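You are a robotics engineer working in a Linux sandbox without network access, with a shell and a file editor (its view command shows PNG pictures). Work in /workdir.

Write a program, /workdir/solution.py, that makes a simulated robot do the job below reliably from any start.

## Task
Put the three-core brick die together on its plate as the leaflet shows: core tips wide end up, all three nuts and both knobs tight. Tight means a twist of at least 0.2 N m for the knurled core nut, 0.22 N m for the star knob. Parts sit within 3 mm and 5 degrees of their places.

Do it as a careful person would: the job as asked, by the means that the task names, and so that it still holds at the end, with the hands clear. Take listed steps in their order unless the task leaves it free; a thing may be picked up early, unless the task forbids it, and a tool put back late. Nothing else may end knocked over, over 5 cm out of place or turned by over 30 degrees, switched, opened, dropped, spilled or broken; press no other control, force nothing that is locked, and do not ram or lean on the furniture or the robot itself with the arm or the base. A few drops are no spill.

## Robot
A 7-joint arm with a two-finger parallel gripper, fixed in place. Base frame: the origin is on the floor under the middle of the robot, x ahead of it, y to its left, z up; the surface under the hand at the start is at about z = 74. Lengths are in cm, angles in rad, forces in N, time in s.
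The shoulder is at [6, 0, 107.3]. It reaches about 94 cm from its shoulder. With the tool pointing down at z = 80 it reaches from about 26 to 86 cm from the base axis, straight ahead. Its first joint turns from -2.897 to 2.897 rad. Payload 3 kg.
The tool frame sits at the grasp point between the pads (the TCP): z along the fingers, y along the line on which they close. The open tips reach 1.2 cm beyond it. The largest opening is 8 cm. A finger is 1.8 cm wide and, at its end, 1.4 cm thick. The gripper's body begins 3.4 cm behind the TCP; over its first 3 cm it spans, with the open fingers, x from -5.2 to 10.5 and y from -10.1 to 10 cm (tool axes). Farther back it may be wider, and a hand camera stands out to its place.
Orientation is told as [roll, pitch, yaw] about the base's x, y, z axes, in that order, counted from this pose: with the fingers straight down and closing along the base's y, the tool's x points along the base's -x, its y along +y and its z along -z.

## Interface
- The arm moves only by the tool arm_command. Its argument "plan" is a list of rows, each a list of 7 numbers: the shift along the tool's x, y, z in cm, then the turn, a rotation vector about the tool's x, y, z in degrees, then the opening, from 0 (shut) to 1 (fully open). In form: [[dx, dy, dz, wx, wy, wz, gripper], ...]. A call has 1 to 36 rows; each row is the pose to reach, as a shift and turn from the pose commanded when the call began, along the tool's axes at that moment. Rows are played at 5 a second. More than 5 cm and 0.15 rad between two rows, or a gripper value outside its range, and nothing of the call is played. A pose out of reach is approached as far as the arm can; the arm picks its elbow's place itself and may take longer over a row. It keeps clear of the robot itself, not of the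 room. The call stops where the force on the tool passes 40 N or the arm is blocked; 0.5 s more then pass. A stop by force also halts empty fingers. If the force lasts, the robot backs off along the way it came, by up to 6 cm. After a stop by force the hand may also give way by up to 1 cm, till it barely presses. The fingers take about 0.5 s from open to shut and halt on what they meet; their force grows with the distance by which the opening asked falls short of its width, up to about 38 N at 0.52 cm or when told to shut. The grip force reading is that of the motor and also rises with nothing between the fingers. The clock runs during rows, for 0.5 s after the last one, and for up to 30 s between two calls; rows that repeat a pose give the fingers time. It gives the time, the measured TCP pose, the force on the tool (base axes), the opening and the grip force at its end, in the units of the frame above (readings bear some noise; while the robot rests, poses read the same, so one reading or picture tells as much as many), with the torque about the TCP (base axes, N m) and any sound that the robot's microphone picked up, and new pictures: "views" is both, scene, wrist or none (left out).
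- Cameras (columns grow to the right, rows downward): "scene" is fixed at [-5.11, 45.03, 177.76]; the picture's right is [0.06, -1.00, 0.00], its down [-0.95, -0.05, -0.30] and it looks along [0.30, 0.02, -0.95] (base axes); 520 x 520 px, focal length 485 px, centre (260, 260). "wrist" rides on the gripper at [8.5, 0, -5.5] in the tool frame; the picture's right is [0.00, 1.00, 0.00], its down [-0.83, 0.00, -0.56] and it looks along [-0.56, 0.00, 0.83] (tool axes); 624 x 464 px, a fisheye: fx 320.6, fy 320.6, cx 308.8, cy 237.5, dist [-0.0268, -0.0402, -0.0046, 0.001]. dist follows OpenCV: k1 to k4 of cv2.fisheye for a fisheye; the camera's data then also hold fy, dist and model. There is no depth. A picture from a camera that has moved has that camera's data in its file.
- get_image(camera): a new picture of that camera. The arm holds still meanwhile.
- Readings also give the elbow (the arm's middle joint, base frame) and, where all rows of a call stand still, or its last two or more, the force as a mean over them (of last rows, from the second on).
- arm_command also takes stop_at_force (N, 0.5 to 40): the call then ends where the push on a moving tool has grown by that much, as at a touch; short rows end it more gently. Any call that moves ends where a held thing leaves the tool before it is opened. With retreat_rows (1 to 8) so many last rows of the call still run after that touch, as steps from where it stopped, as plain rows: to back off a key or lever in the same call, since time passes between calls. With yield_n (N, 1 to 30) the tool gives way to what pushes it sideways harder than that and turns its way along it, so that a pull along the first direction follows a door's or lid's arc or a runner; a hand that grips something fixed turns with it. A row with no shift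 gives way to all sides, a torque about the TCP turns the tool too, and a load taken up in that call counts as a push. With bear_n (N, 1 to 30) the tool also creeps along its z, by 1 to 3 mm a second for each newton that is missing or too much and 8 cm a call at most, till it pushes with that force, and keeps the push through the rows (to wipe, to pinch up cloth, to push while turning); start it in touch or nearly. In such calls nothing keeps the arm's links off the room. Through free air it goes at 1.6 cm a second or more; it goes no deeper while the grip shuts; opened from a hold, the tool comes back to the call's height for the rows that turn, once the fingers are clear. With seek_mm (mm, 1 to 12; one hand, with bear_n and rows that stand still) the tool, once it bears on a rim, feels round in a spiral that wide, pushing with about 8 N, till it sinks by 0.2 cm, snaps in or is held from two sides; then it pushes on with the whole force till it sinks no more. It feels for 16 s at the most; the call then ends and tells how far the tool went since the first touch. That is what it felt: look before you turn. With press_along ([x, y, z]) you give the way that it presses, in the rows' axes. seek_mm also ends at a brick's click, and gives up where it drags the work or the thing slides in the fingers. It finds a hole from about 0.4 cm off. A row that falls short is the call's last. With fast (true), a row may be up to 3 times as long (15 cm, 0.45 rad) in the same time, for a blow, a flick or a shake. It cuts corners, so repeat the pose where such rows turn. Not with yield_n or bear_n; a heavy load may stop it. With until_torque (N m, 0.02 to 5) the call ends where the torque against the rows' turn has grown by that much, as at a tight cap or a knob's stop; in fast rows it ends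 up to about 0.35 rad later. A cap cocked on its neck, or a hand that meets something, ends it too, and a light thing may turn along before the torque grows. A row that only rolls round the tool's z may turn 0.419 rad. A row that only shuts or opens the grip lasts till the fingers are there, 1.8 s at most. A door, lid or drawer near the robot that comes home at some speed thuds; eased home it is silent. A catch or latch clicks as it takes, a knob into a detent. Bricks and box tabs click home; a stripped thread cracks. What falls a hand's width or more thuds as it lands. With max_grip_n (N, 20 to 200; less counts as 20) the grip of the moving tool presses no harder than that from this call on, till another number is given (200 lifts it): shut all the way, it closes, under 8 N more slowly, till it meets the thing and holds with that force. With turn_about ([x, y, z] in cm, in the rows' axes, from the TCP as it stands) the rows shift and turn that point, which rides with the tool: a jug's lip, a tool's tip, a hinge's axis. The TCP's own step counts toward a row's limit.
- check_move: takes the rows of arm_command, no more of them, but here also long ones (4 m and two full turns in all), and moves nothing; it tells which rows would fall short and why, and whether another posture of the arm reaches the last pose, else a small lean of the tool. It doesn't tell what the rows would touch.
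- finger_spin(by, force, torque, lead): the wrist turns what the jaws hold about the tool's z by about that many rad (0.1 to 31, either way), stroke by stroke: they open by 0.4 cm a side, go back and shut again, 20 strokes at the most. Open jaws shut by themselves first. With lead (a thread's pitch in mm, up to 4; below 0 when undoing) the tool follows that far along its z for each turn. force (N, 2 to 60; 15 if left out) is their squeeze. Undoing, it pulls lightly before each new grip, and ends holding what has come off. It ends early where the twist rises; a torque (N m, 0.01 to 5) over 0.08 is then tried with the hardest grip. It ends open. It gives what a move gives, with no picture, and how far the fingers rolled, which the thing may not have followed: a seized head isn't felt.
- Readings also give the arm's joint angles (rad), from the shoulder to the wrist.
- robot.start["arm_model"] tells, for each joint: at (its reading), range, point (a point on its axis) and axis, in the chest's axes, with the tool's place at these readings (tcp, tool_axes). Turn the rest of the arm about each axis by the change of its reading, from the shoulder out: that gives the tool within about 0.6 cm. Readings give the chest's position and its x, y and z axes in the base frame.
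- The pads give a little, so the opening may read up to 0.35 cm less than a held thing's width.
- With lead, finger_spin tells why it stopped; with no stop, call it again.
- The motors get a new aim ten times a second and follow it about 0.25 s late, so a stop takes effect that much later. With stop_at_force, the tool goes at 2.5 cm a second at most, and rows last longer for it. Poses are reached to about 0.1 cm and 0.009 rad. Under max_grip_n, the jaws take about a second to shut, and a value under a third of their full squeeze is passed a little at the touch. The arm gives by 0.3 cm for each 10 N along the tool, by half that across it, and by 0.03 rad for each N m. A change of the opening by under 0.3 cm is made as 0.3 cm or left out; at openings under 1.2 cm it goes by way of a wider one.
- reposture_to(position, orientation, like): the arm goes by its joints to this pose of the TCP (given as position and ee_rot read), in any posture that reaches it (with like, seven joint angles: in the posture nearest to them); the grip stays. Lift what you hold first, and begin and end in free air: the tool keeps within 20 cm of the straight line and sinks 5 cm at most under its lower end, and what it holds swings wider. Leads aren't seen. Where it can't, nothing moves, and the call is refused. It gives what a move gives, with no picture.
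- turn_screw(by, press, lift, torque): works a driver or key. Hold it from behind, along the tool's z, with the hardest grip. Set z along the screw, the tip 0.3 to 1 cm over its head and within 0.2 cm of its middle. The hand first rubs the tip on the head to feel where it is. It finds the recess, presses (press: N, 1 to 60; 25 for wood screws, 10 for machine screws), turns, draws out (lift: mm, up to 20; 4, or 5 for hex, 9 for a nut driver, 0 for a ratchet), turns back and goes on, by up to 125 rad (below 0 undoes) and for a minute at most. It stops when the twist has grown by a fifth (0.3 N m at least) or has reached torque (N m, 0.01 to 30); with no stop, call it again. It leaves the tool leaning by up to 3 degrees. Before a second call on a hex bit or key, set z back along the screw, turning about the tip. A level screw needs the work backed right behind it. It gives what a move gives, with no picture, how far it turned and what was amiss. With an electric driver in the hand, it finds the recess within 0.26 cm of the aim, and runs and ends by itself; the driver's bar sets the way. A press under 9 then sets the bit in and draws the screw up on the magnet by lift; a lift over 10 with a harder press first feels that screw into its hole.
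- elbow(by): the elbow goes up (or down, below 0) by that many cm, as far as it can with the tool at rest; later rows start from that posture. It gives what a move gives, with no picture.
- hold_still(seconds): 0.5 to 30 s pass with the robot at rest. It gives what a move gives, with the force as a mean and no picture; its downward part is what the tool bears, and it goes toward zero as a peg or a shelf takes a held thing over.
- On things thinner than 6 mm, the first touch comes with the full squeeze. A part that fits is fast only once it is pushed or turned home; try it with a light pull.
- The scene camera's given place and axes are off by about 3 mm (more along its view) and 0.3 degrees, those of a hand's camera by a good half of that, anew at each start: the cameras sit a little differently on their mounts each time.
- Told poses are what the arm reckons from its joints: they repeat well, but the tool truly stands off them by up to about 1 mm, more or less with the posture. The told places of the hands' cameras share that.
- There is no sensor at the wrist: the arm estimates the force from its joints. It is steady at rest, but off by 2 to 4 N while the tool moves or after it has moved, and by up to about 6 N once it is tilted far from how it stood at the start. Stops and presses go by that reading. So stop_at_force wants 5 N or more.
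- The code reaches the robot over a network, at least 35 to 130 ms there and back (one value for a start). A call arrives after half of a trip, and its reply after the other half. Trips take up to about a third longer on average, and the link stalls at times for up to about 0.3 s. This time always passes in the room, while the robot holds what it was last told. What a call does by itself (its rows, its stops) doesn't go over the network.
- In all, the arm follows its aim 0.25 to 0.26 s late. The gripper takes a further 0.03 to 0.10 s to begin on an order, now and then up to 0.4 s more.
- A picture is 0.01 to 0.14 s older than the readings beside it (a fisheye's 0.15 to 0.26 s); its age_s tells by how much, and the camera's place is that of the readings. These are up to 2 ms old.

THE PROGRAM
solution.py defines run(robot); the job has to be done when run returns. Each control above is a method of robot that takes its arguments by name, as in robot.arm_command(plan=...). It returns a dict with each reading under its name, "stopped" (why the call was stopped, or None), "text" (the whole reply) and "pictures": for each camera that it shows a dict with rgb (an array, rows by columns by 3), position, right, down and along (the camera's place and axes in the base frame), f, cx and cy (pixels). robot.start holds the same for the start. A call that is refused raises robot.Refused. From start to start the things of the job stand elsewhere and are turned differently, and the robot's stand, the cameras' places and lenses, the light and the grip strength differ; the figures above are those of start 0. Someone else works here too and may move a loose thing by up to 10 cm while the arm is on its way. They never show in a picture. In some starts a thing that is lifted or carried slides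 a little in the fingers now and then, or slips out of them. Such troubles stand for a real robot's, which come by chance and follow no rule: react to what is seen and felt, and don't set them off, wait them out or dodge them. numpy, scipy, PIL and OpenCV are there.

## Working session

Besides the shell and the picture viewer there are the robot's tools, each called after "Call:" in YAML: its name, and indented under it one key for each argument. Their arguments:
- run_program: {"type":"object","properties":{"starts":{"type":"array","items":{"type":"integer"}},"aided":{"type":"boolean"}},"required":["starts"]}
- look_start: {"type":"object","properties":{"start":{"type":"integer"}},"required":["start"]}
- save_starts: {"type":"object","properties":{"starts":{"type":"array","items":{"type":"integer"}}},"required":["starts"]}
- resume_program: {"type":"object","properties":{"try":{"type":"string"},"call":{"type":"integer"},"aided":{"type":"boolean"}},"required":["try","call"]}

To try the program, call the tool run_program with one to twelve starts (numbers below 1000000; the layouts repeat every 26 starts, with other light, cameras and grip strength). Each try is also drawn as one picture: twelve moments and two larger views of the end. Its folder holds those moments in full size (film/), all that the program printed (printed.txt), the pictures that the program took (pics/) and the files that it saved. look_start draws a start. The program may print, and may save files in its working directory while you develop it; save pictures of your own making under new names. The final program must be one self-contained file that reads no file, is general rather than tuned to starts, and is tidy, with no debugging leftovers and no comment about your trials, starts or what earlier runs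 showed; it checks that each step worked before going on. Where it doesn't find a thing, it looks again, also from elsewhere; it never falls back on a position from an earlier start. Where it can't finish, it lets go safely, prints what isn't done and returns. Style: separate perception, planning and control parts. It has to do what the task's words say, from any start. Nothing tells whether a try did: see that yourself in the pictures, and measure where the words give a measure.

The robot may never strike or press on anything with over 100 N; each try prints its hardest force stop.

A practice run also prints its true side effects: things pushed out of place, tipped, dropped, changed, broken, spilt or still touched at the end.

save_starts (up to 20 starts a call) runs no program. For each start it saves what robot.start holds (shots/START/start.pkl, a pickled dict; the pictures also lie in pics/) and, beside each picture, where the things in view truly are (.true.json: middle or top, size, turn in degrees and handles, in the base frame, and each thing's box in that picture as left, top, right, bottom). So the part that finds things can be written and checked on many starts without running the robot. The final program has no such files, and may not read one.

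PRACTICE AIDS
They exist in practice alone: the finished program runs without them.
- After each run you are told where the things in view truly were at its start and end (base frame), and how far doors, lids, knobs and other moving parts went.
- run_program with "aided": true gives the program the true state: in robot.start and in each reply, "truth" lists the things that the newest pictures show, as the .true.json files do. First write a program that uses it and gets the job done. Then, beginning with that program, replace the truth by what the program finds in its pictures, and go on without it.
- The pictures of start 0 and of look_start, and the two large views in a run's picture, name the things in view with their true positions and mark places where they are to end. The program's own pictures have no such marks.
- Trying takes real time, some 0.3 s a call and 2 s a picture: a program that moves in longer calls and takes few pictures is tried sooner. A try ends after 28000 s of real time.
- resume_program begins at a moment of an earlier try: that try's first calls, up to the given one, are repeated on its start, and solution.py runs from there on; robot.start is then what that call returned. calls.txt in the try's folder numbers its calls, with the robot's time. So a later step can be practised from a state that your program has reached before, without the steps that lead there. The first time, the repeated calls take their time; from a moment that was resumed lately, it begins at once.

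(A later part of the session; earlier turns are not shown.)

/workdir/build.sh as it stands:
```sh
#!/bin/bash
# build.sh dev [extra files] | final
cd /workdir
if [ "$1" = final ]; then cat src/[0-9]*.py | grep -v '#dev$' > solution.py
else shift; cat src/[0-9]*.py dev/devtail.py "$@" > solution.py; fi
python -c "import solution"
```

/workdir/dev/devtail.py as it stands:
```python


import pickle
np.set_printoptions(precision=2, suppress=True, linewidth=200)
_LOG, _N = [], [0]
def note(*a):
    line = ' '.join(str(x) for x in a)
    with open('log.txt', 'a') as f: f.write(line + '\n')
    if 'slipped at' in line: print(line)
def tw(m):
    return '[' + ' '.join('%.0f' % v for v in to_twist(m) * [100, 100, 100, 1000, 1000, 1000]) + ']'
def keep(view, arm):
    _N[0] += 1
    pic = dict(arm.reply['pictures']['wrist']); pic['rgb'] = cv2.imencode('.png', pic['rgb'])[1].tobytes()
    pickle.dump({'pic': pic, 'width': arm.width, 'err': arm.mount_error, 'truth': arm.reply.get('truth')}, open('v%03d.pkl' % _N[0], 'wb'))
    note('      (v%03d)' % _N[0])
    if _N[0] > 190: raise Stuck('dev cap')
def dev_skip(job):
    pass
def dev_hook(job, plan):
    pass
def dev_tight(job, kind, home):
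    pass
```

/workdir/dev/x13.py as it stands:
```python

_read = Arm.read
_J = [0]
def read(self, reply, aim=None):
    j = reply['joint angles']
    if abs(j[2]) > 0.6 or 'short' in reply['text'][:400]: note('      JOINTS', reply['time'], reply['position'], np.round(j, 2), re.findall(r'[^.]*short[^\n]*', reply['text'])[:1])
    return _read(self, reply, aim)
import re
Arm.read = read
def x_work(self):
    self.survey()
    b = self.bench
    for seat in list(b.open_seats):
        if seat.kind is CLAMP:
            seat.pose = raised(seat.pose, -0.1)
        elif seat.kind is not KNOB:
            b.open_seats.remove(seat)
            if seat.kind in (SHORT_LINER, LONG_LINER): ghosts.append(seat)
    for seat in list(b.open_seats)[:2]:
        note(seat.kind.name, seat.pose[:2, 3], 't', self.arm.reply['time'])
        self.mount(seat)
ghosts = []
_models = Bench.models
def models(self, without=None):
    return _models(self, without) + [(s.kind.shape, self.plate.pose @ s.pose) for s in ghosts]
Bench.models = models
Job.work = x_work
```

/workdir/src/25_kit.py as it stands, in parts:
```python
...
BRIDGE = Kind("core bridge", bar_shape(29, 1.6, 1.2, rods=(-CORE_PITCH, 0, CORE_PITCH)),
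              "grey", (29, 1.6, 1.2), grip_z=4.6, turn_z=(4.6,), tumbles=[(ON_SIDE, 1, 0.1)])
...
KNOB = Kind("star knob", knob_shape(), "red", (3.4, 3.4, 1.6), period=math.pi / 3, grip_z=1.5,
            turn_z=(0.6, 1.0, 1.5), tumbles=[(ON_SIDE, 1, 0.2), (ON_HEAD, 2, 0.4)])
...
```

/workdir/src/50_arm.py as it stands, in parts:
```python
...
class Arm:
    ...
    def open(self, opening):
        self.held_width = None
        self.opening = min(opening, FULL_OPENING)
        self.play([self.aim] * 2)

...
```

```bash
cd /workdir; for s in 8 11 12 19; do echo == $s; sed -n '/^clamp/,$p' runs/022_start$s/log.txt | grep -v '(v0' | cut -c1-200; done
```

```text
== 8
clamp bar [0.  6.9] t 74.9
   Grip [31.74 -1.36 74.5 ] rest 0 r 26 turn -1.39 [0.45 0.  ] open 2.8 regrips 1 cost 17.6
      seen (1.04, 0, array([-0.04, -0.07,  0.01]))
      at part 0.94 0.92 [-0 -0 0 0 0 -0]
      width 1.79 1.8
   aside [ 60.73 -27.13  74.5 ] rest 0 turn 2.80 [0.45 0.  ] Landing(lean=np.float64(0.45), height=np.float64(1.58131799652104), regrips=np.int64(0), cost=np.float64(0.47238640527249254))
      in hand clamp bar firm 0.88 [-1 -0 -0 -3 -1 2]
   aside [ 60.72 -27.11  74.5 ] rest 0 turn 2.80 [0.45 0.  ] Landing(lean=np.float64(0.45), height=np.float64(1.5748509736925453), regrips=np.int64(0), cost=np.float64(0.4695873574869879))
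      JOINTS 110.8 [57.54, -23.9, 77.1] [ 0.07  0.74 -0.66  2.13 -1.36 -0.26 -1.31] []
      JOINTS 112.7 [57.56, -24.01, 75.57] [ 0.15  0.84 -0.75  2.12 -1.25 -0.34 -1.34] []
      put -0.00
      JOINTS 114.6 [57.53, -23.95, 75.49] [ 0.16  0.84 -0.75  2.12 -1.25 -0.34 -1.34] []
   Grip [ 60.72 -27.11  74.5 ] rest 0 r 61 turn 2.82 [0. 0.] open 2.8 regrips 0 cost 1.9
      seen (1.1, 0, array([ 0.1 , -0.08,  0.  ]))
      at part 1.00 1.00 [0 1 1 -0 0 -0]
      width 1.79 1.8
      in hand clamp bar firm 1.00 [-0 0 -0 -0 -2 2]
      plate 0.93 252 [-2 -6 -1 -1 -0 -1]
      down 0.09 [0.4, 0.3, 4.1] [-0.01  0.01  0.09]
      plate 0.68 528 [3 -1 1 -1 -0 -1]
      sits 0.98 126 [1 -5 1 0 1 0]
clamp bar [ 0.  -6.9] t 145.0
  survey (np.float64(0.0394979597615297), np.float64(6.8053167517593)) [1, 3, 3, 3, 4, 2, 1, 2]
  survey (np.float64(0.02106610903542716), np.float64(6.785416635167877)) [1, 3, 3, 3, 4, 2, 1, 2]
  survey (np.float64(0.04099678581698729), np.float64(6.735392439949848)) [1, 3, 3, 3, 4, 2, 1, 2]
  survey (0, 8) [1, 3, 3, 3, 4, 2, 1, 2]
  survey (0, -9) [1, 3, 3, 3, 4, 2, 1, 2]
== 11
clamp bar [0.  6.9] t 54.4
   Grip [ 18.66 -23.45  74.5 ] rest 0 r 27 turn -1.38 [0.45 0.  ] open 4.0 regrips 1 cost 13.9
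      JOINTS 65.4 [18.93, -23.95, 82.58] [-0.37 -0.13 -0.87  2.97  0.7   0.52  0.58] []
      JOINTS 66.3 [18.93, -23.95, 82.59] [-0.37 -0.13 -0.87  2.97  0.7   0.52  0.58] []
      seen (1.1, 0, array([ 0.  , -0.02,  0.01]))
      JOINTS 68.5 [19.33, -24.66, 80.5] [-0.25  0.01 -0.81  2.95  0.94  0.38  0.49] []
      JOINTS 71.2 [18.68, -23.44, 75.51] [-0.3   0.32 -0.64  2.85  1.48  0.49  0.06] []
      JOINTS 72.2 [18.69, -23.44, 75.52] [-0.3   0.32 -0.64  2.85  1.48  0.49  0.06] []
      at part 0.99 0.99 [0 -1 0 -0 -0 -0]
      JOINTS 73.2 [18.68, -23.43, 75.51] [-0.3   0.32 -0.64  2.85  1.48  0.49  0.06] []
      stopped: row 1: the force on the tool passed its limit at 40 N (the readi [18.68, -23.43, 75.51] [2.6, -2.6, -1.2] 1.79
      width 1.79 1.8
   aside [  4.67 -45.43  74.5 ] rest 0 turn -1.20 [0.3 0. ] Landing(lean=np.float64(0.3), height=np.float64(1.4891576836995708), regrips=np.int64(0), cost=np.float64(0.30010335837261143))
      JOINTS 81.1 [4.72, -45.46, 78.45] [-0.75  0.6  -0.85  2.35  1.08  0.84  0.33] []
      JOINTS 82.0 [4.71, -45.45, 78.46] [-0.75  0.6  -0.85  2.35  1.08  0.84  0.33] []
      JOINTS 83.0 [4.71, -45.45, 78.46] [-0.75  0.6  -0.85  2.35  1.08  0.84  0.33] []
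      in hand clamp bar firm 1.00 [-0 3 -1 -2 1 1]
   aside [  4.71 -47.48  74.5 ] rest 0 turn -1.20 [0.3 0. ] Landing(lean=np.float64(0.3), height=np.float64(1.4929753576795057), regrips=np.int64(0), cost=np.float64(0.3096225335170894))
      JOINTS 85.4 [4.75, -47.48, 76.97] [-0.79  0.68 -0.82  2.27  1.12  0.88  0.32] []
      JOINTS 87.1 [4.71, -47.45, 75.45] [-0.82  0.72 -0.79  2.25  1.16  0.87  0.3 ] []
      put -0.04
      JOINTS 88.7 [4.73, -47.44, 75.46] [-0.82  0.71 -0.79  2.25  1.16  0.87  0.3 ] []
      JOINTS 90.3 [4.74, -47.42, 82.35] [-0.7   0.54 -0.94  2.32  0.98  0.9   0.42] []
   Grip [  4.71 -47.48  74.5 ] rest 0 r 47 turn -1.20 [0. 0.] open 4.0 regrips 0 cost 0.2
      JOINTS 92.5 [4.78, -47.58, 82.37] [-0.48  0.58 -1.02  2.4   0.92  0.62  0.56] []
      JOINTS 93.5 [4.78, -47.58, 82.36] [-0.48  0.58 -1.02  2.4   0.92  0.62  0.56] []
      seen (1.1, 0, array([ 0.04,  0.04, -0.01]))
      JOINTS 95.1 [4.78, -47.4, 80.32] [-0.54  0.62 -0.94  2.39  0.99  0.6   0.52] []
      JOINTS 97.8 [4.74, -47.41, 75.32] [-0.66  0.72 -0.78  2.33  1.13  0.55  0.42] []
      JOINTS 98.9 [4.74, -47.4, 75.34] [-0.66  0.72 -0.78  2.33  1.13  0.55  0.42] []
      at part 0.68 0.93 [-1 -0 -1 -0 -0 0]
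      JOINTS 100.3 [4.75, -47.41, 75.34] [-0.66  0.72 -0.78  2.33  1.13  0.55  0.42] []
      width 1.79 1.8
      JOINTS 108.1 [29.87, -40.87, 82.44] [ 0.01  0.51 -0.95  2.43  0.83  0.56  0.93] []
      JOINTS 114.3 [49.92, -35.71, 83.61] [ 0.16  0.64 -0.84  2.11  0.74  0.72  1.18] []
      JOINTS 115.2 [49.92, -35.7, 83.61] [ 0.16  0.64 -0.84  2.11  0.74  0.72  1.18] []
      in hand clamp bar firm 0.97 [-1 3 -1 -0 -1 0]
      plate 0.88 247 [4 -2 -1 -1 0 -0]
      JOINTS 116.5 [49.88, -35.7, 82.79] [ 0.15  0.65 -0.82  2.11  0.76  0.71  1.17] []
      JOINTS 118.9 [49.84, -35.75, 80.48] [ 0.11  0.7  -0.77  2.1   0.81  0.68  1.14] []
      down 0.07 [1.1, -0.2, 3.7] [-0.01 -0.01  0.07]
      JOINTS 120.8 [49.84, -35.74, 80.49] [ 0.11  0.7  -0.77  2.1   0.8   0.68  1.14] []
      JOINTS 122.2 [49.84, -35.64, 87.29] [ 0.22  0.56 -0.91  2.13  0.66  0.76  1.23] []
      JOINTS 123.1 [49.84, -35.68, 87.29] [ 0.22  0.56 -0.91  2.13  0.66  0.76  1.23] []
      plate 0.65 521 [3 2 -1 -2 1 -1]
      sits 0.98 125 [-1 -6 6 0 -2 -1]
clamp bar [ 0.  -6.9] t 123.1
      JOINTS 130.1 [49.9, -35.73, 98.7] [-0.04  0.22 -0.62  2.05 -0.04  0.98 -1.14] []
  survey (np.float64(-0.018564742938684375), np.float64(6.810638297125266)) [1, 3, 3, 3, 4, 2, 1, 2]
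      JOINTS 141.9 [49.87, -35.59, 99.94] [ 0.13  0.26 -0.91  2.03  0.45  1.07  0.97] []
      JOINTS 142.9 [49.87, -35.59, 99.94] [ 0.13  0.26 -0.91  2.03  0.45  1.07  0.97] []
  survey (np.float64(-0.06154702947639379), np.float64(6.796223462751534)) [1, 3, 3, 3, 4, 2, 1, 2]
      JOINTS 147.8 [49.89, -35.56, 99.93] [-0.    0.31 -0.74  1.91  0.23  1.22 -0.06] []
      JOINTS 148.7 [49.89, -35.56, 99.92] [-0.    0.31 -0.74  1.91  0.23  1.22 -0.06] []
  survey (np.float64(-0.10396874077509644), np.float64(6.7679286560670775)) [1, 3, 3, 3, 4, 2, 1, 2]
      JOINTS 150.7 [50.7, -36.52, 99.91] [-0.03  0.35 -0.73  1.86  0.25  1.23 -0.08] []
      JOINTS 151.7 [50.7, -36.52, 99.91] [-0.03  0.35 -0.73  1.86  0.25  1.23 -0.08] []
  survey (0, 8) [1, 3, 3, 3, 4, 2, 1, 2]
      JOINTS 155.0 [38.69, -24.49, 100.0] [ 0.1  -0.29 -0.74  2.47 -0.18  1.1   0.28] []
      JOINTS 156.0 [38.7, -24.49, 100.0] [ 0.1  -0.29 -0.74  2.46 -0.18  1.1   0.28] []
  survey (0, -9) [1, 3, 3, 3, 4, 2, 1, 2]
      JOINTS 159.3 [38.63, -24.48, 108.03] [ 0.07 -0.4  -0.66  2.34 -0.2   1.32  0.32] []
== 12
clamp bar [0.  6.9] t 110.5
   Push [ 28.78 -16.24  74.5 ] rest 0 r 28 turn 1.98 [-0.35  0.  ] open 0.0 regrips 0 cost 0.0
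      JOINTS 122.5 [17.9, -27.82, 82.85] [-0.02 -0.14 -1.27  2.9   0.36  0.48 -2.44] []
      JOINTS 123.5 [17.89, -27.83, 82.85] [-0.02 -0.14 -1.27  2.9   0.36  0.48 -2.44] []
      JOINTS 124.5 [17.89, -27.83, 82.85] [-0.02 -0.14 -1.27  2.9   0.36  0.48 -2.44] []
      seen (1.1, 0, array([ 0.  , -0.01, -0.  ]))
      JOINTS 126.8 [17.86, -27.83, 80.68] [ 0.12  0.13 -1.19  2.89  0.88  0.4  -2.74] []
      JOINTS 129.6 [17.91, -27.82, 75.75] [-0.16  0.42 -0.81  2.77  1.38  0.51 -3.1 ] []
      JOINTS 132.7 [22.32, -23.1, 75.75] [-0.04  0.35 -0.71  2.82  1.49  0.43 -3.01] []
      JOINTS 133.5 [22.04, -23.42, 75.76] [-0.05  0.36 -0.72  2.82  1.48  0.44 -3.02] []
      JOINTS 135.1 [22.58, -24.16, 82.64] [-0.13 -0.14 -0.92  3.01  0.28  0.29 -2.13] []
   Push [ 32.86 -11.87  74.5 ] rest 0 r 29 turn 1.79 [-0.35 -0.  ] open 0.0 regrips 0 cost 0.0
      JOINTS 137.2 [22.03, -23.49, 82.88] [-0.07 -0.19 -1.06  2.99  0.42  0.4  -2.33] []
      JOINTS 138.1 [22.02, -23.48, 82.89] [-0.07 -0.19 -1.06  2.99  0.42  0.4  -2.33] []
      seen (1.1, 0, array([ 0.13,  0.16, -0.  ]))
   Grip [ 32.99 -11.72  74.5 ] rest 0 r 29 turn 1.09 [0. 0.] open 2.8 regrips 1 cost 14.9
      seen (1.1, 0, array([0.03, 0.01, 0.  ]))
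      at part 0.96 0.89 [0 -1 0 -0 0 0]
      width 1.78 1.8
   aside [ 15.77 -42.88  74.5 ] rest 0 turn 2.80 [0. 0.] Landing(lean=np.float64(0.0), height=np.float64(1.3037566405828884), regrips=np.int64(0), cost=np.float64(0.0013474511615316426))
      in hand clamp bar firm 0.88 [-1 -0 -1 0 2 1]
   aside [ 15.78 -42.89  74.5 ] rest 0 turn 2.80 [0. 0.] Landing(lean=np.float64(0.0), height=np.float64(1.3112207168088048), regrips=np.int64(0), cost=np.float64(0.017649124048999154))
      put -0.00
   Grip [ 15.78 -42.89  74.5 ] rest 0 r 44 turn 2.83 [0. 0.] open 4.0 regrips 0 cost 1.4
      seen (1.1, 0, array([0.  , 0.02, 0.01]))
      at part 1.00 1.00 [-1 1 1 0 -0 -0]
      width 1.78 1.8
      in hand clamp bar firm 1.00 [-0 -0 -0 0 -1 0]
      plate 0.92 246 [-3 -3 1 -1 -0 -1]
      down 0.07 [1.3, 1.6, 0.5] [-0.03 -0.1   0.07]
      plate 0.65 515 [-3 0 -0 -1 -1 -0]
      sits 0.96 121 [0 2 3 -0 0 -3]
clamp bar [ 0.  -6.9] t 200.8
  survey (np.float64(0.05994764058231894), np.float64(6.871528151724149)) [1, 3, 3, 3, 4, 1, 1, 2]
      JOINTS 213.1 [53.28, -32.26, 99.96] [-0.01  0.22 -0.67  2.02  0.39  1.03  1.1 ] []
      JOINTS 214.0 [53.28, -32.26, 99.96] [-0.01  0.22 -0.67  2.02  0.39  1.03  1.1 ] []
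  survey (np.float64(0.06715954387668788), np.float64(6.821905747448355)) [1, 3, 3, 3, 4, 1, 1, 2]
   Grip [ 35.34 -14.99  74.49] rest 0 r 33 turn 1.26 [-0.15  0.  ] open 2.8 regrips 1 cost 14.5
      JOINTS 222.3 [35.39, -14.92, 82.38] [ 0.26  0.   -0.64  2.92  0.72  0.22 -1.87] []
      JOINTS 223.2 [35.38, -14.92, 82.37] [ 0.26  0.   -0.64  2.92  0.72  0.22 -1.87] []
      seen (1.1, 0, array([ 0.05, -0.01,  0.  ]))
  survey (np.float64(0.5176802685338711), np.float64(-18.117481694115938)) [1, 3, 3, 3, 4, 1, 1, 2]
  survey (np.float64(0.4683736449153244), np.float64(-18.167164406951002)) [1, 3, 3, 3, 4, 1, 1, 2]
  survey (np.float64(0.4118051036643422), np.float64(-18.167176255994185)) [1, 3, 3, 3, 4, 1, 1, 2]
== 19
clamp bar [0.  6.9] t 46.6
   Push [ 31.88 -19.02  74.5 ] rest 0 r 32 turn -0.15 [0. 0.] open 6.0 regrips 0 cost 0.0
      seen (0.99, 0, array([0.94, 0.85, 0.02]))
   Grip [ 15.29 -26.81  74.5 ] rest 0 r 28 turn -1.16 [0.15 0.  ] open 4.0 regrips 1 cost 12.5
      JOINTS 64.6 [15.6, -27.55, 82.47] [-0.52 -0.11 -0.78  3.01  0.19  0.29  0.93] []
      JOINTS 65.6 [15.61, -27.55, 82.46] [-0.52 -0.11 -0.78  3.01  0.19  0.29  0.93] []
      seen (1.1, 0, array([ 0.  ,  0.01, -0.  ]))
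      JOINTS 68.2 [15.4, -26.93, 80.5] [-0.32  0.02 -0.83  2.98  0.68  0.25  0.58] []
      at part 0.90 1.00 [2 -1 3 -0 -0 -0]
      width 1.8 1.8
   aside [ 11.25 -46.75  74.5 ] rest 0 turn -0.00 [0.15 0.  ] Landing(lean=np.float64(0.15), height=np.float64(1.5330681334232488), regrips=np.int64(0), cost=np.float64(0.17422606512306107))
      JOINTS 80.6 [11.21, -46.81, 78.58] [-0.7   0.53 -0.68  2.34  0.61  0.63 -0.43] []
      JOINTS 81.6 [11.21, -46.81, 78.58] [-0.7   0.53 -0.68  2.34  0.61  0.63 -0.43] []
      in hand clamp bar firm 0.75 [0 0 -1 0 2 -0]
      SLID 0.75>1.00 [-5 0 -6 0 4 -0]
   aside [ 11.21 -46.81  74.5 ] rest 0 turn 0.00 [0.15 0.  ] Landing(lean=np.float64(0.15), height=np.float64(1.4499380828135897), regrips=np.int64(0), cost=np.float64(0.15713387576584878))
      JOINTS 83.7 [11.2, -46.76, 77.01] [-0.74  0.57 -0.64  2.33  0.65  0.6  -0.46] []
      JOINTS 85.6 [11.21, -46.8, 75.41] [-0.77  0.61 -0.61  2.31  0.69  0.58 -0.48] []
      put -0.04
      JOINTS 86.8 [11.22, -46.81, 75.37] [-0.77  0.61 -0.6   2.31  0.69  0.58 -0.48] []
      JOINTS 88.2 [11.19, -46.82, 82.39] [-0.62  0.44 -0.79  2.36  0.52  0.68 -0.37] []
   Grip [ 11.21 -46.81  74.5 ] rest 0 r 47 turn 0.00 [0. 0.] open 4.0 regrips 0 cost 0.0
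      JOINTS 90.3 [11.15, -46.82, 82.41] [-0.62  0.39 -0.76  2.46  0.6   0.47 -0.43] []
      JOINTS 91.4 [11.14, -46.82, 82.4] [-0.62  0.39 -0.76  2.46  0.6   0.48 -0.43] []
      seen (1.1, 0, array([-0.  ,  0.05,  0.  ]))
      JOINTS 93.2 [11.15, -46.72, 80.34] [-0.68  0.44 -0.69  2.44  0.68  0.44 -0.48] []
      at part 1.00 1.00 [0 -1 1 -0 -0 -0]
      width 1.8 1.8
      JOINTS 106.2 [37.97, -39.18, 83.63] [-0.01  0.46 -0.82  2.34  0.64  0.58  0.74] []
      JOINTS 110.9 [49.88, -35.87, 83.64] [ 0.1   0.61 -0.78  2.12  0.69  0.7   1.21] []
      JOINTS 111.9 [49.88, -35.87, 83.64] [ 0.1   0.61 -0.78  2.12  0.69  0.7   1.21] []
      in hand clamp bar firm 0.94 [-1 0 -1 0 -1 0]
      plate 0.87 247 [-1 -2 -1 -1 0 0]
      JOINTS 113.2 [49.9, -35.81, 82.86] [ 0.09  0.62 -0.77  2.11  0.7   0.68  1.2 ] []
      JOINTS 115.7 [49.96, -35.81, 80.49] [ 0.07  0.68 -0.73  2.1   0.76  0.66  1.16] []
      down 0.06 [-0.7, 0.5, 1.5] [ 0.01 -0.05  0.06]
      JOINTS 117.3 [49.94, -35.8, 80.5] [ 0.07  0.68 -0.73  2.1   0.76  0.66  1.16] []
      JOINTS 118.8 [49.92, -35.77, 87.3] [ 0.18  0.54 -0.87  2.13  0.62  0.75  1.25] []
      JOINTS 119.8 [49.9, -35.79, 87.33] [ 0.18  0.54 -0.87  2.13  0.62  0.75  1.25] []
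      plate 0.63 513 [0 -0 -0 -1 0 0]
      sits 0.95 120 [-1 -0 5 0 -0 1]
clamp bar [ 0.  -6.9] t 119.8
  survey (np.float64(0.008748780174968829), np.float64(6.880962694403678)) [1, 3, 3, 3, 4, 2, 1, 2]
      JOINTS 138.8 [49.9, -35.8, 100.0] [ 0.06  0.25 -0.84  2.02  0.43  1.07  0.98] []
      JOINTS 140.0 [49.91, -35.8, 100.0] [ 0.06  0.25 -0.84  2.02  0.43  1.07  0.98] []
  survey (np.float64(0.0005992433344044201), np.float64(6.8739834385266505)) [0, 3, 3, 3, 4, 2, 1, 2]
   Push [ 32.75 -18.13  74.52] rest 0 r 32 turn -0.18 [0. 0.] open 6.0 regrips 0 cost 0.0
      JOINTS 144.9 [34.36, -19.8, 82.55] [ 0.17  0.03 -0.75  2.88  0.1   0.24  0.12] []
      JOINTS 146.0 [34.36, -19.8, 82.55] [ 0.17  0.03 -0.75  2.88  0.1   0.24  0.12] []
      seen (1.07, 0, array([ 0.06, -0.03, -0.  ]))
      JOINTS 155.5 [32.29, -17.55, 82.5] [ 0.35 -0.06 -1.02  2.97 -0.25  0.21  0.38] []
   Grip [ 30.71 -16.04  74.51] rest 0 r 29 turn 1.36 [0. 0.] open 4.0 regrips 0 cost 0.8
      JOINTS 160.6 [31.63, -16.64, 82.38] [ 0.52 -0.12 -1.26  2.98 -0.53  0.23 -1.  ] []
      JOINTS 161.6 [31.64, -16.64, 82.38] [ 0.52 -0.12 -1.26  2.98 -0.53  0.23 -1.  ] []
      seen (1.1, 0, array([-0.01,  0.01, -0.  ]))
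      JOINTS 164.1 [31.04, -16.24, 80.37] [ 0.28  0.06 -0.74  3.    0.38  0.1  -1.61] []
      at part 1.00 1.00 [-0 -1 1 0 -0 0]
      width 1.8 1.8
      JOINTS 175.7 [40.14, -25.98, 83.7] [ 0.13  0.2  -0.71  2.62  0.35  0.39 -1.68] []
      JOINTS 176.8 [40.14, -25.99, 83.7] [ 0.13  0.2  -0.71  2.62  0.35  0.39 -1.68] []
      in hand clamp bar firm 0.95 [1 1 1 -0 1 -1]
      plate 0.84 370 [-3 0 6 -0 -0 -2]
      JOINTS 178.1 [40.2, -25.97, 82.98] [ 0.1   0.23 -0.68  2.62  0.39  0.37 -1.71] []
      down -0.00 [0.1, 0.9, -1.8] [ 0.01  0.04 -0.  ]
      JOINTS 183.4 [40.2, -25.96, 87.43] [ 0.19  0.05 -0.82  2.64  0.08  0.47 -1.49] []
      JOINTS 184.4 [40.19, -25.99, 87.42] [ 0.19  0.05 -0.82  2.63  0.08  0.47 -1.49] []
      plate 0.66 608 [-1 1 5 1 -0 0]
      sits 0.93 120 [-1 -4 4 0 1 -2]
      JOINTS 186.1 [40.17, -25.99, 95.42] [ 0.16 -0.24 -0.83  2.59 -0.27  0.74 -1.23] []
```

```bash
cd /workdir; python - <<'P'
s=open('dev/x13.py').read()
s=s.replace("elif seat.kind is not KNOB:","elif seat.kind not in (KNOB, BRIDGE):").replace("list(b.open_seats)[:2]","list(b.open_seats)[:3]")
s=s.replace("abs(j[2]) > 0.6 or","abs(j[2]) > 1.3 or")
s=s.replace("    return _read(self, reply, aim)","    if reply['stopped'] and '40 N' in reply['stopped']: note(reply['text'][:600])\n    return _read(self, reply, aim)")
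open('dev/x13.py','w').write(s)
P
./build.sh dev dev/x13.py
```

```text
(no output)
```

Call:
run_program:
  starts: [8,11,12,24]
  aided: true

```text
start 8: the program ran to its end; ended at 288 s after 118 calls; force stops 6, the hardest at 56 N; side effects: none; picture: runs/023_start8/film.png
truly, at the start (base frame, cm): core bridge middle [41.6, 13.8, 77.1], turned -87.0 degrees; core sleeve middle [45.1, -14.9, 74.9], turned 44.0 degrees; core tip middle [57.7, -17.5, 75.1], turned -76.0 degrees; core sleeve middle [66.5, -1.6, 74.9], turned -178.0 degrees; core tip middle [63.2, -17.2, 75.1], turned -85.0 degrees; core sleeve middle [47.7, -21.7, 74.9], turned 35.0 degrees; core tip middle [70.7, -29.2, 75.1], turned 16.0 degrees; short liner middle [71.4, 38.8, 75.5], turned 65.0 degrees; short liner middle [49.2, 31.8, 75.5], turned 62.0 degrees; short liner middle [57.9, 35.2, 75.5], turned -81.0 degrees; short liner middle [64.6, 31.8, 75.5], turned -86.0 degrees; long liner middle [41.3, 38.8, 75.5], turned 78.0 degrees; clamp bar middle [31.7, -1.4, 74.5], turned 88.0 degrees; long liner middle [34.0, 35.0, 75.5], turned 84.0 degrees; clamp bar middle [35.7, 7.6, 74.5], turned -90.0 degrees; knurled core nut middle [39.7, -16.5, 74.6], turned 13.0 degrees
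truly, at the end (base frame, cm): core bridge middle [53.7, 5.0, 78.0], turned -90.0 degrees; core sleeve middle [45.1, -14.9, 74.9], turned 44.0 degrees; core tip middle [57.7, -17.5, 75.1], turned -76.0 degrees; core sleeve middle [66.5, -1.6, 74.9], turned -178.0 degrees; core tip middle [63.2, -17.2, 75.1], turned -85.0 degrees; core sleeve middle [47.7, -21.7, 74.9], turned 35.0 degrees; core tip middle [70.7, -29.2, 75.1], turned 16.0 degrees; short liner middle [71.4, 38.8, 75.5], turned 65.0 degrees; short liner middle [49.2, 31.8, 75.5], turned 62.0 degrees; short liner middle [57.9, 35.2, 75.5], turned -81.0 degrees; short liner middle [64.6, 31.8, 75.5], turned -86.0 degrees; long liner middle [41.3, 38.8, 75.5], turned 78.0 degrees; clamp bar middle [60.7, 5.0, 79.6], turned 90.0 degrees; long liner middle [34.0, 35.0, 75.5], turned 84.0 degrees; clamp bar middle [46.8, 5.0, 79.6], turned -90.0 degrees; knurled core nut middle [39.7, -16.5, 74.6], turned 13.0 degrees
The die is assembled, with its nuts and knobs tight.

start 11: the program ran to its end; ended at 199 s after 80 calls; force stops 1, the hardest at 40 N; side effects: none; picture: runs/023_start11/film.png
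truly, at the start (base frame, cm): core bridge middle [34.7, -22.6, 77.1], turned -133.0 degrees; core sleeve middle [8.9, -62.0, 74.9], turned 134.0 degrees; core tip middle [21.1, -47.5, 75.1], turned -120.0 degrees; core sleeve middle [14.2, -37.9, 74.9], turned -93.0 degrees; core tip middle [28.7, -57.6, 75.1], turned -142.0 degrees; core sleeve middle [43.9, -53.1, 74.9], turned 147.0 degrees; core tip middle [32.1, -48.0, 75.1], turned -18.0 degrees; short liner middle [61.1, -6.7, 75.5], turned -131.0 degrees; short liner middle [65.3, -12.3, 75.5], turned -139.0 degrees; short liner middle [68.7, -21.6, 75.5], turned -76.0 degrees; short liner middle [81.6, -20.8, 75.5], turned 106.0 degrees; long liner middle [54.8, 4.1, 75.5], turned -135.0 degrees; clamp bar middle [18.7, -23.5, 74.5], turned -141.0 degrees; long liner middle [53.2, -4.3, 75.5], turned -142.0 degrees; clamp bar middle [33.6, -17.8, 74.5], turned -135.0 degrees; knurled core nut middle [24.0, -41.4, 74.6], turned -89.0 degrees
truly, at the end (base frame, cm): core bridge middle [45.0, -30.9, 78.0], turned -135.0 degrees; core sleeve middle [8.9, -62.0, 74.9], turned 134.0 degrees; core tip middle [21.1, -47.5, 75.1], turned -120.0 degrees; core sleeve middle [14.2, -37.9, 74.9], turned -93.0 degrees; core tip middle [28.7, -57.6, 75.1], turned -142.0 degrees; core sleeve middle [43.9, -53.1, 74.9], turned 147.0 degrees; core tip middle [32.1, -48.0, 75.1], turned -18.0 degrees; short liner middle [61.1, -6.7, 75.5], turned -131.0 degrees; short liner middle [65.3, -12.3, 75.5], turned -139.0 degrees; short liner middle [68.7, -21.6, 75.5], turned -76.0 degrees; short liner middle [81.6, -20.8, 75.5], turned 106.0 degrees; long liner middle [54.8, 4.1, 75.5], turned -135.0 degrees; clamp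 bar middle [49.9, -35.8, 79.6], turned -135.0 degrees; long liner middle [53.2, -4.3, 75.5], turned -142.0 degrees; clamp bar middle [40.2, -26.1, 79.6], turned -135.0 degrees; knurled core nut middle [24.0, -41.4, 74.6], turned -89.0 degrees
The die is assembled, with its nuts and knobs tight.

start 12: the program ran to its end; ended at 285 s after 107 calls; force stops 3, the hardest at 40 N; side effects: none; picture: runs/023_start12/film.png
truly, at the start (base frame, cm): core bridge middle [39.7, -16.2, 77.1], turned -134.0 degrees; core sleeve middle [21.6, -35.8, 74.9], turned 98.0 degrees; core tip middle [22.4, -42.2, 75.1], turned 112.0 degrees; core sleeve middle [11.2, -46.4, 74.9], turned -21.0 degrees; core tip middle [35.1, -48.8, 75.1], turned -142.0 degrees; core sleeve middle [35.6, -58.8, 74.9], turned -20.0 degrees; core tip middle [27.4, -66.4, 75.1], turned 28.0 degrees; short liner middle [65.2, 0.8, 75.5], turned -153.0 degrees; short liner middle [78.1, -15.9, 75.5], turned 131.0 degrees; short liner middle [49.4, 8.5, 75.5], turned -116.0 degrees; short liner middle [67.6, -13.8, 75.5], turned -31.0 degrees; long liner middle [54.3, 4.7, 75.5], turned -129.0 degrees; clamp bar middle [28.8, -16.2, 74.5], turned -133.0 degrees; long liner middle [57.6, 1.2, 75.5], turned -134.0 degrees; clamp bar middle [35.4, -15.0, 74.5], turned -135.0 degrees; knurled core nut middle [28.0, -52.6, 74.6], turned 160.0 degrees
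truly, at the end (base frame, cm): core bridge middle [48.5, -27.4, 78.0], turned -135.0 degrees; core sleeve middle [21.6, -35.8, 74.9], turned 98.0 degrees; core tip middle [22.4, -42.2, 75.1], turned 112.0 degrees; core sleeve middle [11.2, -46.4, 74.9], turned -21.0 degrees; core tip middle [35.1, -48.8, 75.1], turned -142.0 degrees; core sleeve middle [35.6, -58.8, 74.9], turned -20.0 degrees; core tip middle [27.4, -66.4, 75.1], turned 28.0 degrees; short liner middle [65.2, 0.8, 75.5], turned -153.0 degrees; short liner middle [78.1, -15.9, 75.5], turned 131.0 degrees; short liner middle [49.4, 8.5, 75.5], turned -116.0 degrees; short liner middle [67.6, -13.8, 75.5], turned -31.0 degrees; long liner middle [54.3, 4.7, 75.5], turned -129.0 degrees; clamp bar middle [53.5, -32.3, 79.6], turned -135.0 degrees; long liner middle [57.6, 1.2, 75.5], turned -134.0 degrees; clamp bar middle [43.6, -22.5, 79.6], turned -135.0 degrees; knurled core nut middle [28.0, -52.6, 74.6], turned 160.0 degrees
The die is assembled, with its nuts and knobs tight.

start 24: the program ran to its end; ended at 163 s after 68 calls; force stops 0; side effects: none; picture: runs/023_start24/film.png
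truly, at the start (base frame, cm): core bridge middle [24.8, 40.6, 77.1], turned -46.0 degrees; core sleeve middle [39.2, 16.5, 74.9], turned -106.0 degrees; core tip middle [36.1, 26.1, 75.1], turned -60.0 degrees; core sleeve middle [47.2, 55.3, 74.9], turned 28.0 degrees; core tip middle [54.8, 30.8, 75.1], turned -41.0 degrees; core sleeve middle [69.9, 38.9, 74.9], turned 77.0 degrees; core tip middle [50.6, 25.9, 75.1], turned -56.0 degrees; short liner middle [11.6, 69.1, 75.5], turned -69.0 degrees; short liner middle [28.6, 78.1, 75.5], turned 58.0 degrees; short liner middle [18.6, 81.6, 75.5], turned -109.0 degrees; short liner middle [37.8, 63.3, 75.5], turned 147.0 degrees; long liner middle [1.2, 61.1, 75.5], turned -31.0 degrees; clamp bar middle [26.1, 19.9, 74.5], turned -44.0 degrees; long liner middle [-3.4, 58.1, 75.5], turned -47.0 degrees; clamp bar middle [16.1, 39.8, 74.5], turned -46.0 degrees; knurled core nut middle [44.1, 21.9, 74.6], turned 117.0 degrees
truly, at the end (base frame, cm): core bridge middle [34.5, 48.5, 78.0], turned -45.0 degrees; core sleeve middle [39.2, 16.5, 74.9], turned -106.0 degrees; core tip middle [36.1, 26.1, 75.1], turned -60.0 degrees; core sleeve middle [47.2, 55.3, 74.9], turned 28.0 degrees; core tip middle [54.8, 30.8, 75.1], turned -41.0 degrees; core sleeve middle [69.9, 38.9, 74.9], turned 77.0 degrees; core tip middle [50.6, 25.9, 75.1], turned -56.0 degrees; short liner middle [11.6, 69.1, 75.5], turned -69.0 degrees; short liner middle [28.6, 78.1, 75.5], turned 58.0 degrees; short liner middle [18.6, 81.6, 75.5], turned -109.0 degrees; short liner middle [37.8, 63.3, 75.5], turned 147.0 degrees; long liner middle [1.2, 61.1, 75.5], turned -31.0 degrees; clamp bar middle [29.6, 43.7, 79.6], turned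 -45.0 degrees; long liner middle [-3.4, 58.1, 75.5], turned -47.0 degrees; clamp bar middle [39.4, 53.4, 79.6], turned -45.0 degrees; knurled core nut middle [44.1, 21.9, 74.6], turned 117.0 degrees
The die is assembled, with its nuts and knobs tight.
```

```bash
cd /workdir; for s in 8 11 12; do echo == $s; sed -n '/^clamp/,$p' runs/023_start$s/log.txt | grep -v '(v0\|^elbow\|^chest\|^gripper\|^ee_rot\|^time\|^position\|plate 0\|in hand\|sits\|^$' | cut -c1-330; done
```

```text
== 8
clamp bar [0.  6.9] t 105.2
   Grip [31.76 -1.37 74.5 ] rest 0 r 26 turn -1.38 [0.45 0.  ] open 2.8 regrips 1 cost 17.6
      seen (1.1, 0, array([-0.05, -0.07, -0.  ]))
      at part 0.98 0.95 [1 1 -1 0 0 -0]
      width 1.79 1.8
   aside [41.09 52.87 74.5 ] rest 0 turn 2.80 [0.45 0.  ] Landing(lean=np.float64(0.45), height=np.float64(1.5798745534458085), regrips=np.int64(0), cost=np.float64(0.4591205367488224))
   aside [41.05 52.85 74.5 ] rest 0 turn 2.80 [0.45 0.  ] Landing(lean=np.float64(0.45), height=np.float64(1.5850006494173359), regrips=np.int64(0), cost=np.float64(0.46707795118503587))
      put -0.07
   Grip [41.05 52.85 74.5 ] rest 0 r 63 turn 2.82 [0. 0.] open 4.0 regrips 0 cost 0.4
      seen (1.1, 0, array([-0.01, -0.03,  0.01]))
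      at part 1.00 1.00 [2 -1 3 -0 0 -0]
      width 1.79 1.8
      down 0.06 [0.2, 1.1, 1.6] [ 0.01 -0.07  0.06]
clamp bar [ 0.  -6.9] t 178.0
   Push [35.68  7.51 74.5 ] rest 0 r 31 turn -0.23 [0. 0.] open 6.0 regrips 0 cost 0.0
      seen (1.1, 0, array([0.01, 0.08, 0.01]))
   Push [32.7   7.55 74.51] rest 0 r 28 turn 1.88 [-0.35  0.  ] open 0.0 regrips 0 cost 0.0
      seen (1.1, 0, array([ 0.04, -0.04, -0.  ]))
      JOINTS 201.3 [32.93, -8.38, 80.87] [ 1.    0.03 -1.33  2.92  0.85  0.49 -2.72] []
      stopped: row 4: the force on the tool passed its limit at 56 N (the readi [32.74, -7.48, 76.07] [-8.2, 0.9, 47.1] 0.02
      stopped: row 1: the force on the tool passed its limit at 56 N (the readi [32.64, -7.46, 76.14] [-0.7, 1.2, 2.4] 0.0
ft_force: [-0.7, 1.5, 2.3]
torque: [-0.24, -0.09, -0.01]
joint angles: [0.73, 0.398, -0.908, 2.815, 1.388, 0.675, -3.084]
joints allow a turn about the tool's z of: [5.061, -0.524]
stops so far: 3, the hardest at 56 N
stopped in row 1: the force on the tool passed its limit at 40 N (the readings are from after the stop); the commanded pose 
      stopped: row 1: the force on the tool passed its limit at 40 N (the readi [32.66, -7.49, 76.12] [-0.7, 1.5, 2.3] 0.0
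   Push [32.53  7.94 74.51] rest 0 r 28 turn 1.87 [-0.35  0.  ] open 0.0 regrips 0 cost 0.0
      seen (1.1, 0, array([ 0.09, -0.21, -0.  ]))
   Push [32.62  7.73 74.51] rest 0 r 28 turn -1.28 [0.35 0.  ] open 0.0 regrips 0 cost 0.0
      seen (1.1, 0, array([0., 0., 0.]))
ft_force: [-1.5, 0.8, 1.5]
torque: [-0.06, -0.12, 0.0]
joint angles: [0.136, 0.25, -0.368, 2.836, 1.25, 0.456, 0.117]
joints allow a turn about the tool's z of: [1.92, -3.84]
stops so far: 4, the hardest at 56 N
stopped in row 3: the force on the tool passed its limit at 40 N (the readings are from after the stop); the commanded pose is now th
      stopped: row 3: the force on the tool passed its limit at 40 N (the readi [32.53, -7.69, 76.03] [-1.5, 0.8, 1.5] 0.0
ft_force: [0.9, 1.5, 1.5]
mean force: [-0.2, 1.0, 0.55]
torque: [-0.3, 0.16, 0.13]
joint angles: [0.136, 0.248, -0.37, 2.836, 1.246, 0.456, 0.119]
joints allow a turn about the tool's z of: [1.92, -3.84]
stops so far: 5, the hardest at 56 N
stopped in row 1: the force on the tool passed its limit at 40 N (the readings are from after the stop); 
      stopped: row 1: the force on the tool passed its limit at 40 N (the readi [32.53, -7.7, 76.07] [0.9, 1.5, 1.5] 0.0
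ft_force: [-1.1, 0.1, 1.3]
torque: [-0.31, -0.05, 0.09]
joint angles: [0.136, 0.251, -0.368, 2.836, 1.25, 0.456, 0.115]
joints allow a turn about the tool's z of: [1.92, -3.84]
stops so far: 6, the hardest at 56 N
stopped in row 1: the force on the tool passed its limit at 40 N (the readings are from after the stop); the commanded pose is now
      stopped: row 1: the force on the tool passed its limit at 40 N (the readi [32.52, -7.69, 76.01] [-1.1, 0.1, 1.3] 0.0
   Grip [32.58  7.7  74.51] rest 0 r 28 turn 1.29 [0.15 0.  ] open 4.0 regrips 1 cost 13.1
      seen (1.04, 0, array([ 0.03,  0.08, -0.01]))
      at part 0.94 0.99 [-1 -1 1 0 0 0]
      width 1.79 1.8
   aside [32.63 17.76 74.5 ] rest 0 turn 1.28 [0.15 0.  ] Landing(lean=np.float64(0.15), height=np.float64(1.3721425049558857), regrips=np.int64(0), cost=np.float64(0.2080336067490725))
   aside [32.62 17.82 74.5 ] rest 0 turn 1.28 [0.14 0.  ] Landing(lean=np.float64(0.14), height=np.float64(1.497790180637216), regrips=np.int64(0), cost=np.float64(0.2224514723873778))
      put -0.11
   Grip [32.62 17.82 74.5 ] rest 0 r 32 turn 1.28 [0. 0.] open 4.0 regrips 0 cost 0.2
      seen (1.1, 0, array([0.01, 0.03, 0.  ]))
      at part 1.00 1.00 [0 -1 0 -0 -0 0]
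      width 1.79 1.8
      down 0.12 [-0.6, 1.2, 4.3] [ 0.05 -0.08  0.12]
== 11
clamp bar [0.  6.9] t 84.1
   Grip [ 18.65 -23.44  74.5 ] rest 0 r 27 turn -1.38 [0.45 0.  ] open 4.0 regrips 1 cost 13.9
      seen (1.1, 0, array([ 0.02, -0.04,  0.01]))
      at part 1.00 1.00 [0 -0 0 -0 -0 -0]
ft_force: [0.6, -2.2, 0.4]
mean force: [2.98, -1.49, 4.44]
torque: [-0.03, 0.02, -0.01]
joint angles: [-0.291, 0.316, -0.656, 2.848, 1.477, 0.49, 0.068]
joints allow a turn about the tool's z of: [1.92, -3.665]
stops so far: 1, the hardest at 40 N
stopped in row 3: the force on the tool passed its limit at 40 N (the readings are from after 
      stopped: row 3: the force on the tool passed its limit at 40 N (the readi [18.59, -23.52, 75.6] [0.6, -2.2, 0.4] 1.79
      width 1.79 1.8
   aside [  4.67 -45.49  74.5 ] rest 0 turn -1.20 [0.3 0. ] Landing(lean=np.float64(0.3), height=np.float64(1.5231160508069224), regrips=np.int64(0), cost=np.float64(0.31808448233576847))
   aside [  4.57 -45.47  74.5 ] rest 0 turn -1.20 [0.3 0. ] Landing(lean=np.float64(0.3), height=np.float64(1.5302441992992204), regrips=np.int64(0), cost=np.float64(0.32876830865785883))
      put -0.08
   Grip [  4.57 -45.47  74.5 ] rest 0 r 45 turn -1.20 [0. 0.] open 4.0 regrips 0 cost 0.2
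      seen (1.1, 0, array([-0.03,  0.09, -0.  ]))
      at part 0.99 1.00 [0 -2 1 -0 -0 -1]
      width 1.79 1.8
      down 0.07 [2.2, 0.2, 6.5] [-0.02 -0.04  0.07]
clamp bar [ 0.  -6.9] t 147.5
   Push [ 33.58 -17.76  74.5 ] rest 0 r 33 turn 2.95 [0.2 0. ] open 6.0 regrips 0 cost 0.0
      seen (1.1, 0, array([-0.06, -0.  ,  0.01]))
   Grip [ 31.36 -15.63  74.51] rest 0 r 30 turn 1.34 [0. 0.] open 4.0 regrips 0 cost 0.8
      JOINTS 174.7 [31.94, -15.94, 82.34] [ 0.58 -0.13 -1.31  2.98 -0.6   0.22 -0.93] []
      JOINTS 175.7 [31.94, -15.94, 82.34] [ 0.58 -0.13 -1.31  2.98 -0.6   0.22 -0.93] []
      seen (1.1, 0, array([0.14, 0.  , 0.01]))
      at part 1.00 1.00 [-2 0 2 0 -0 -0]
      width 1.79 1.8
      down 0.03 [2.3, 0.6, 2.4] [ 0.   -0.01  0.03]
== 12
clamp bar [0.  6.9] t 140.9
   Push [ 28.79 -16.18  74.51] rest 0 r 28 turn 1.98 [-0.35  0.  ] open 0.0 regrips 0 cost 0.0
      seen (1.1, 0, array([-0.02, -0.08, -0.  ]))
ft_force: [0.7, 0.7, 0.9]
torque: [-0.12, 0.09, 0.01]
joint angles: [-0.874, 0.248, -0.23, 2.796, 1.04, 0.447, -2.943]
joints allow a turn about the tool's z of: [5.061, -0.698]
stops so far: 1, the hardest at 40 N
stopped in row 5: the force on the tool passed its limit at 40 N (the readings are from after the stop); the commanded pose is now 
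      stopped: row 5: the force on the tool passed its limit at 40 N (the readi [18.81, -26.82, 76.25] [0.7, 0.7, 0.9] 0.0
ft_force: [0.3, 1.2, 1.1]
mean force: [-21.53, 16.57, 80.78]
torque: [-0.28, 0.08, -0.07]
joint angles: [-0.878, 0.258, -0.222, 2.791, 1.066, 0.442, -2.965]
joints allow a turn about the tool's z of: [5.061, -0.698]
stops so far: 2, the hardest at 40 N
stopped in row 1: the force on the tool passed its limit at 40 N (the readings are from aft
      stopped: row 1: the force on the tool passed its limit at 40 N (the readi [18.76, -26.79, 76.03] [0.3, 1.2, 1.1] 0.0
   Push [ 29.3  -15.56  74.51] rest 0 r 28 turn 1.96 [0. 0.] open 0.0 regrips 0 cost 0.0
      seen (1.1, 0, array([ 0.02, -0.04, -0.  ]))
ft_force: [0.8, -0.9, -0.1]
torque: [0.01, -0.02, 0.11]
joint angles: [-0.775, 0.246, -0.257, 2.81, 1.145, 0.443, -2.965]
joints allow a turn about the tool's z of: [5.061, -0.698]
stops so far: 3, the hardest at 40 N
stopped in row 7: the force on the tool passed its limit at 40 N (the readings are from after the stop); the commanded pose is now t
      stopped: row 7: the force on the tool passed its limit at 40 N (the readi [20.12, -25.34, 76.18] [0.8, -0.9, -0.1] 0.0
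   Push [ 30.71 -14.2   74.51] rest 0 r 28 turn 1.89 [-0.35  0.  ] open 0.0 regrips 0 cost 0.0
      seen (1.0, 0, array([-0.4 , -0.42, -0.01]))
   Grip [ 34.42 -10.29  74.5 ] rest 0 r 30 turn 1.03 [0. 0.] open 2.8 regrips 1 cost 14.9
      seen (1.1, 0, array([0.14, 0.2 , 0.01]))
   Push [ 34.56 -10.09  74.51] rest 0 r 30 turn 1.69 [-0.35  0.  ] open 0.0 regrips 0 cost 0.0
      seen (1.1, 0, array([-0.03, -0.05,  0.  ]))
      at part 0.93 0.87 [1 2 -0 -0 -0 1]
      width 1.78 1.8
      SLID 0.82>0.99 [-1 -1 -5 2 -6 -1]
      down 0.17 [1.7, 1.4, 2.7] [-0.04 -0.08  0.17]
      stopped: row 3: it sank and bears again, or is held from two sides; the c [53.49, -32.27, 80.41] [-1.1, -0.1, -2.1] 1.78
      felt 0.16 [-1.1, -0.1, -2.1] [ 0.04 -0.15  0.16]
clamp bar [ 0.  -6.9] t 228.8
   Push [ 35.39 -15.01  74.51] rest 0 r 33 turn 2.85 [ 0.2 -0. ] open 6.0 regrips 0 cost 0.0
      seen (1.1, 0, array([-0.03,  0.06, -0.  ]))
   Grip [ 35.36 -14.95  74.51] rest 0 r 33 turn 1.26 [0. 0.] open 4.0 regrips 0 cost 1.8
      seen (1.1, 0, array([ 0.05, -0.02,  0.01]))
   Grip [ 33.24 -12.83  74.51] rest 0 r 30 turn 1.23 [0. 0.] open 4.0 regrips 0 cost 0.8
      seen (1.1, 0, array([ 0.09, -0.11,  0.  ]))
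      at part 1.00 1.00 [0 0 0 0 -0 0]
      width 1.78 1.8
      down 0.05 [0.9, 0.9, 1.4] [-0.01 -0.03  0.05]
```

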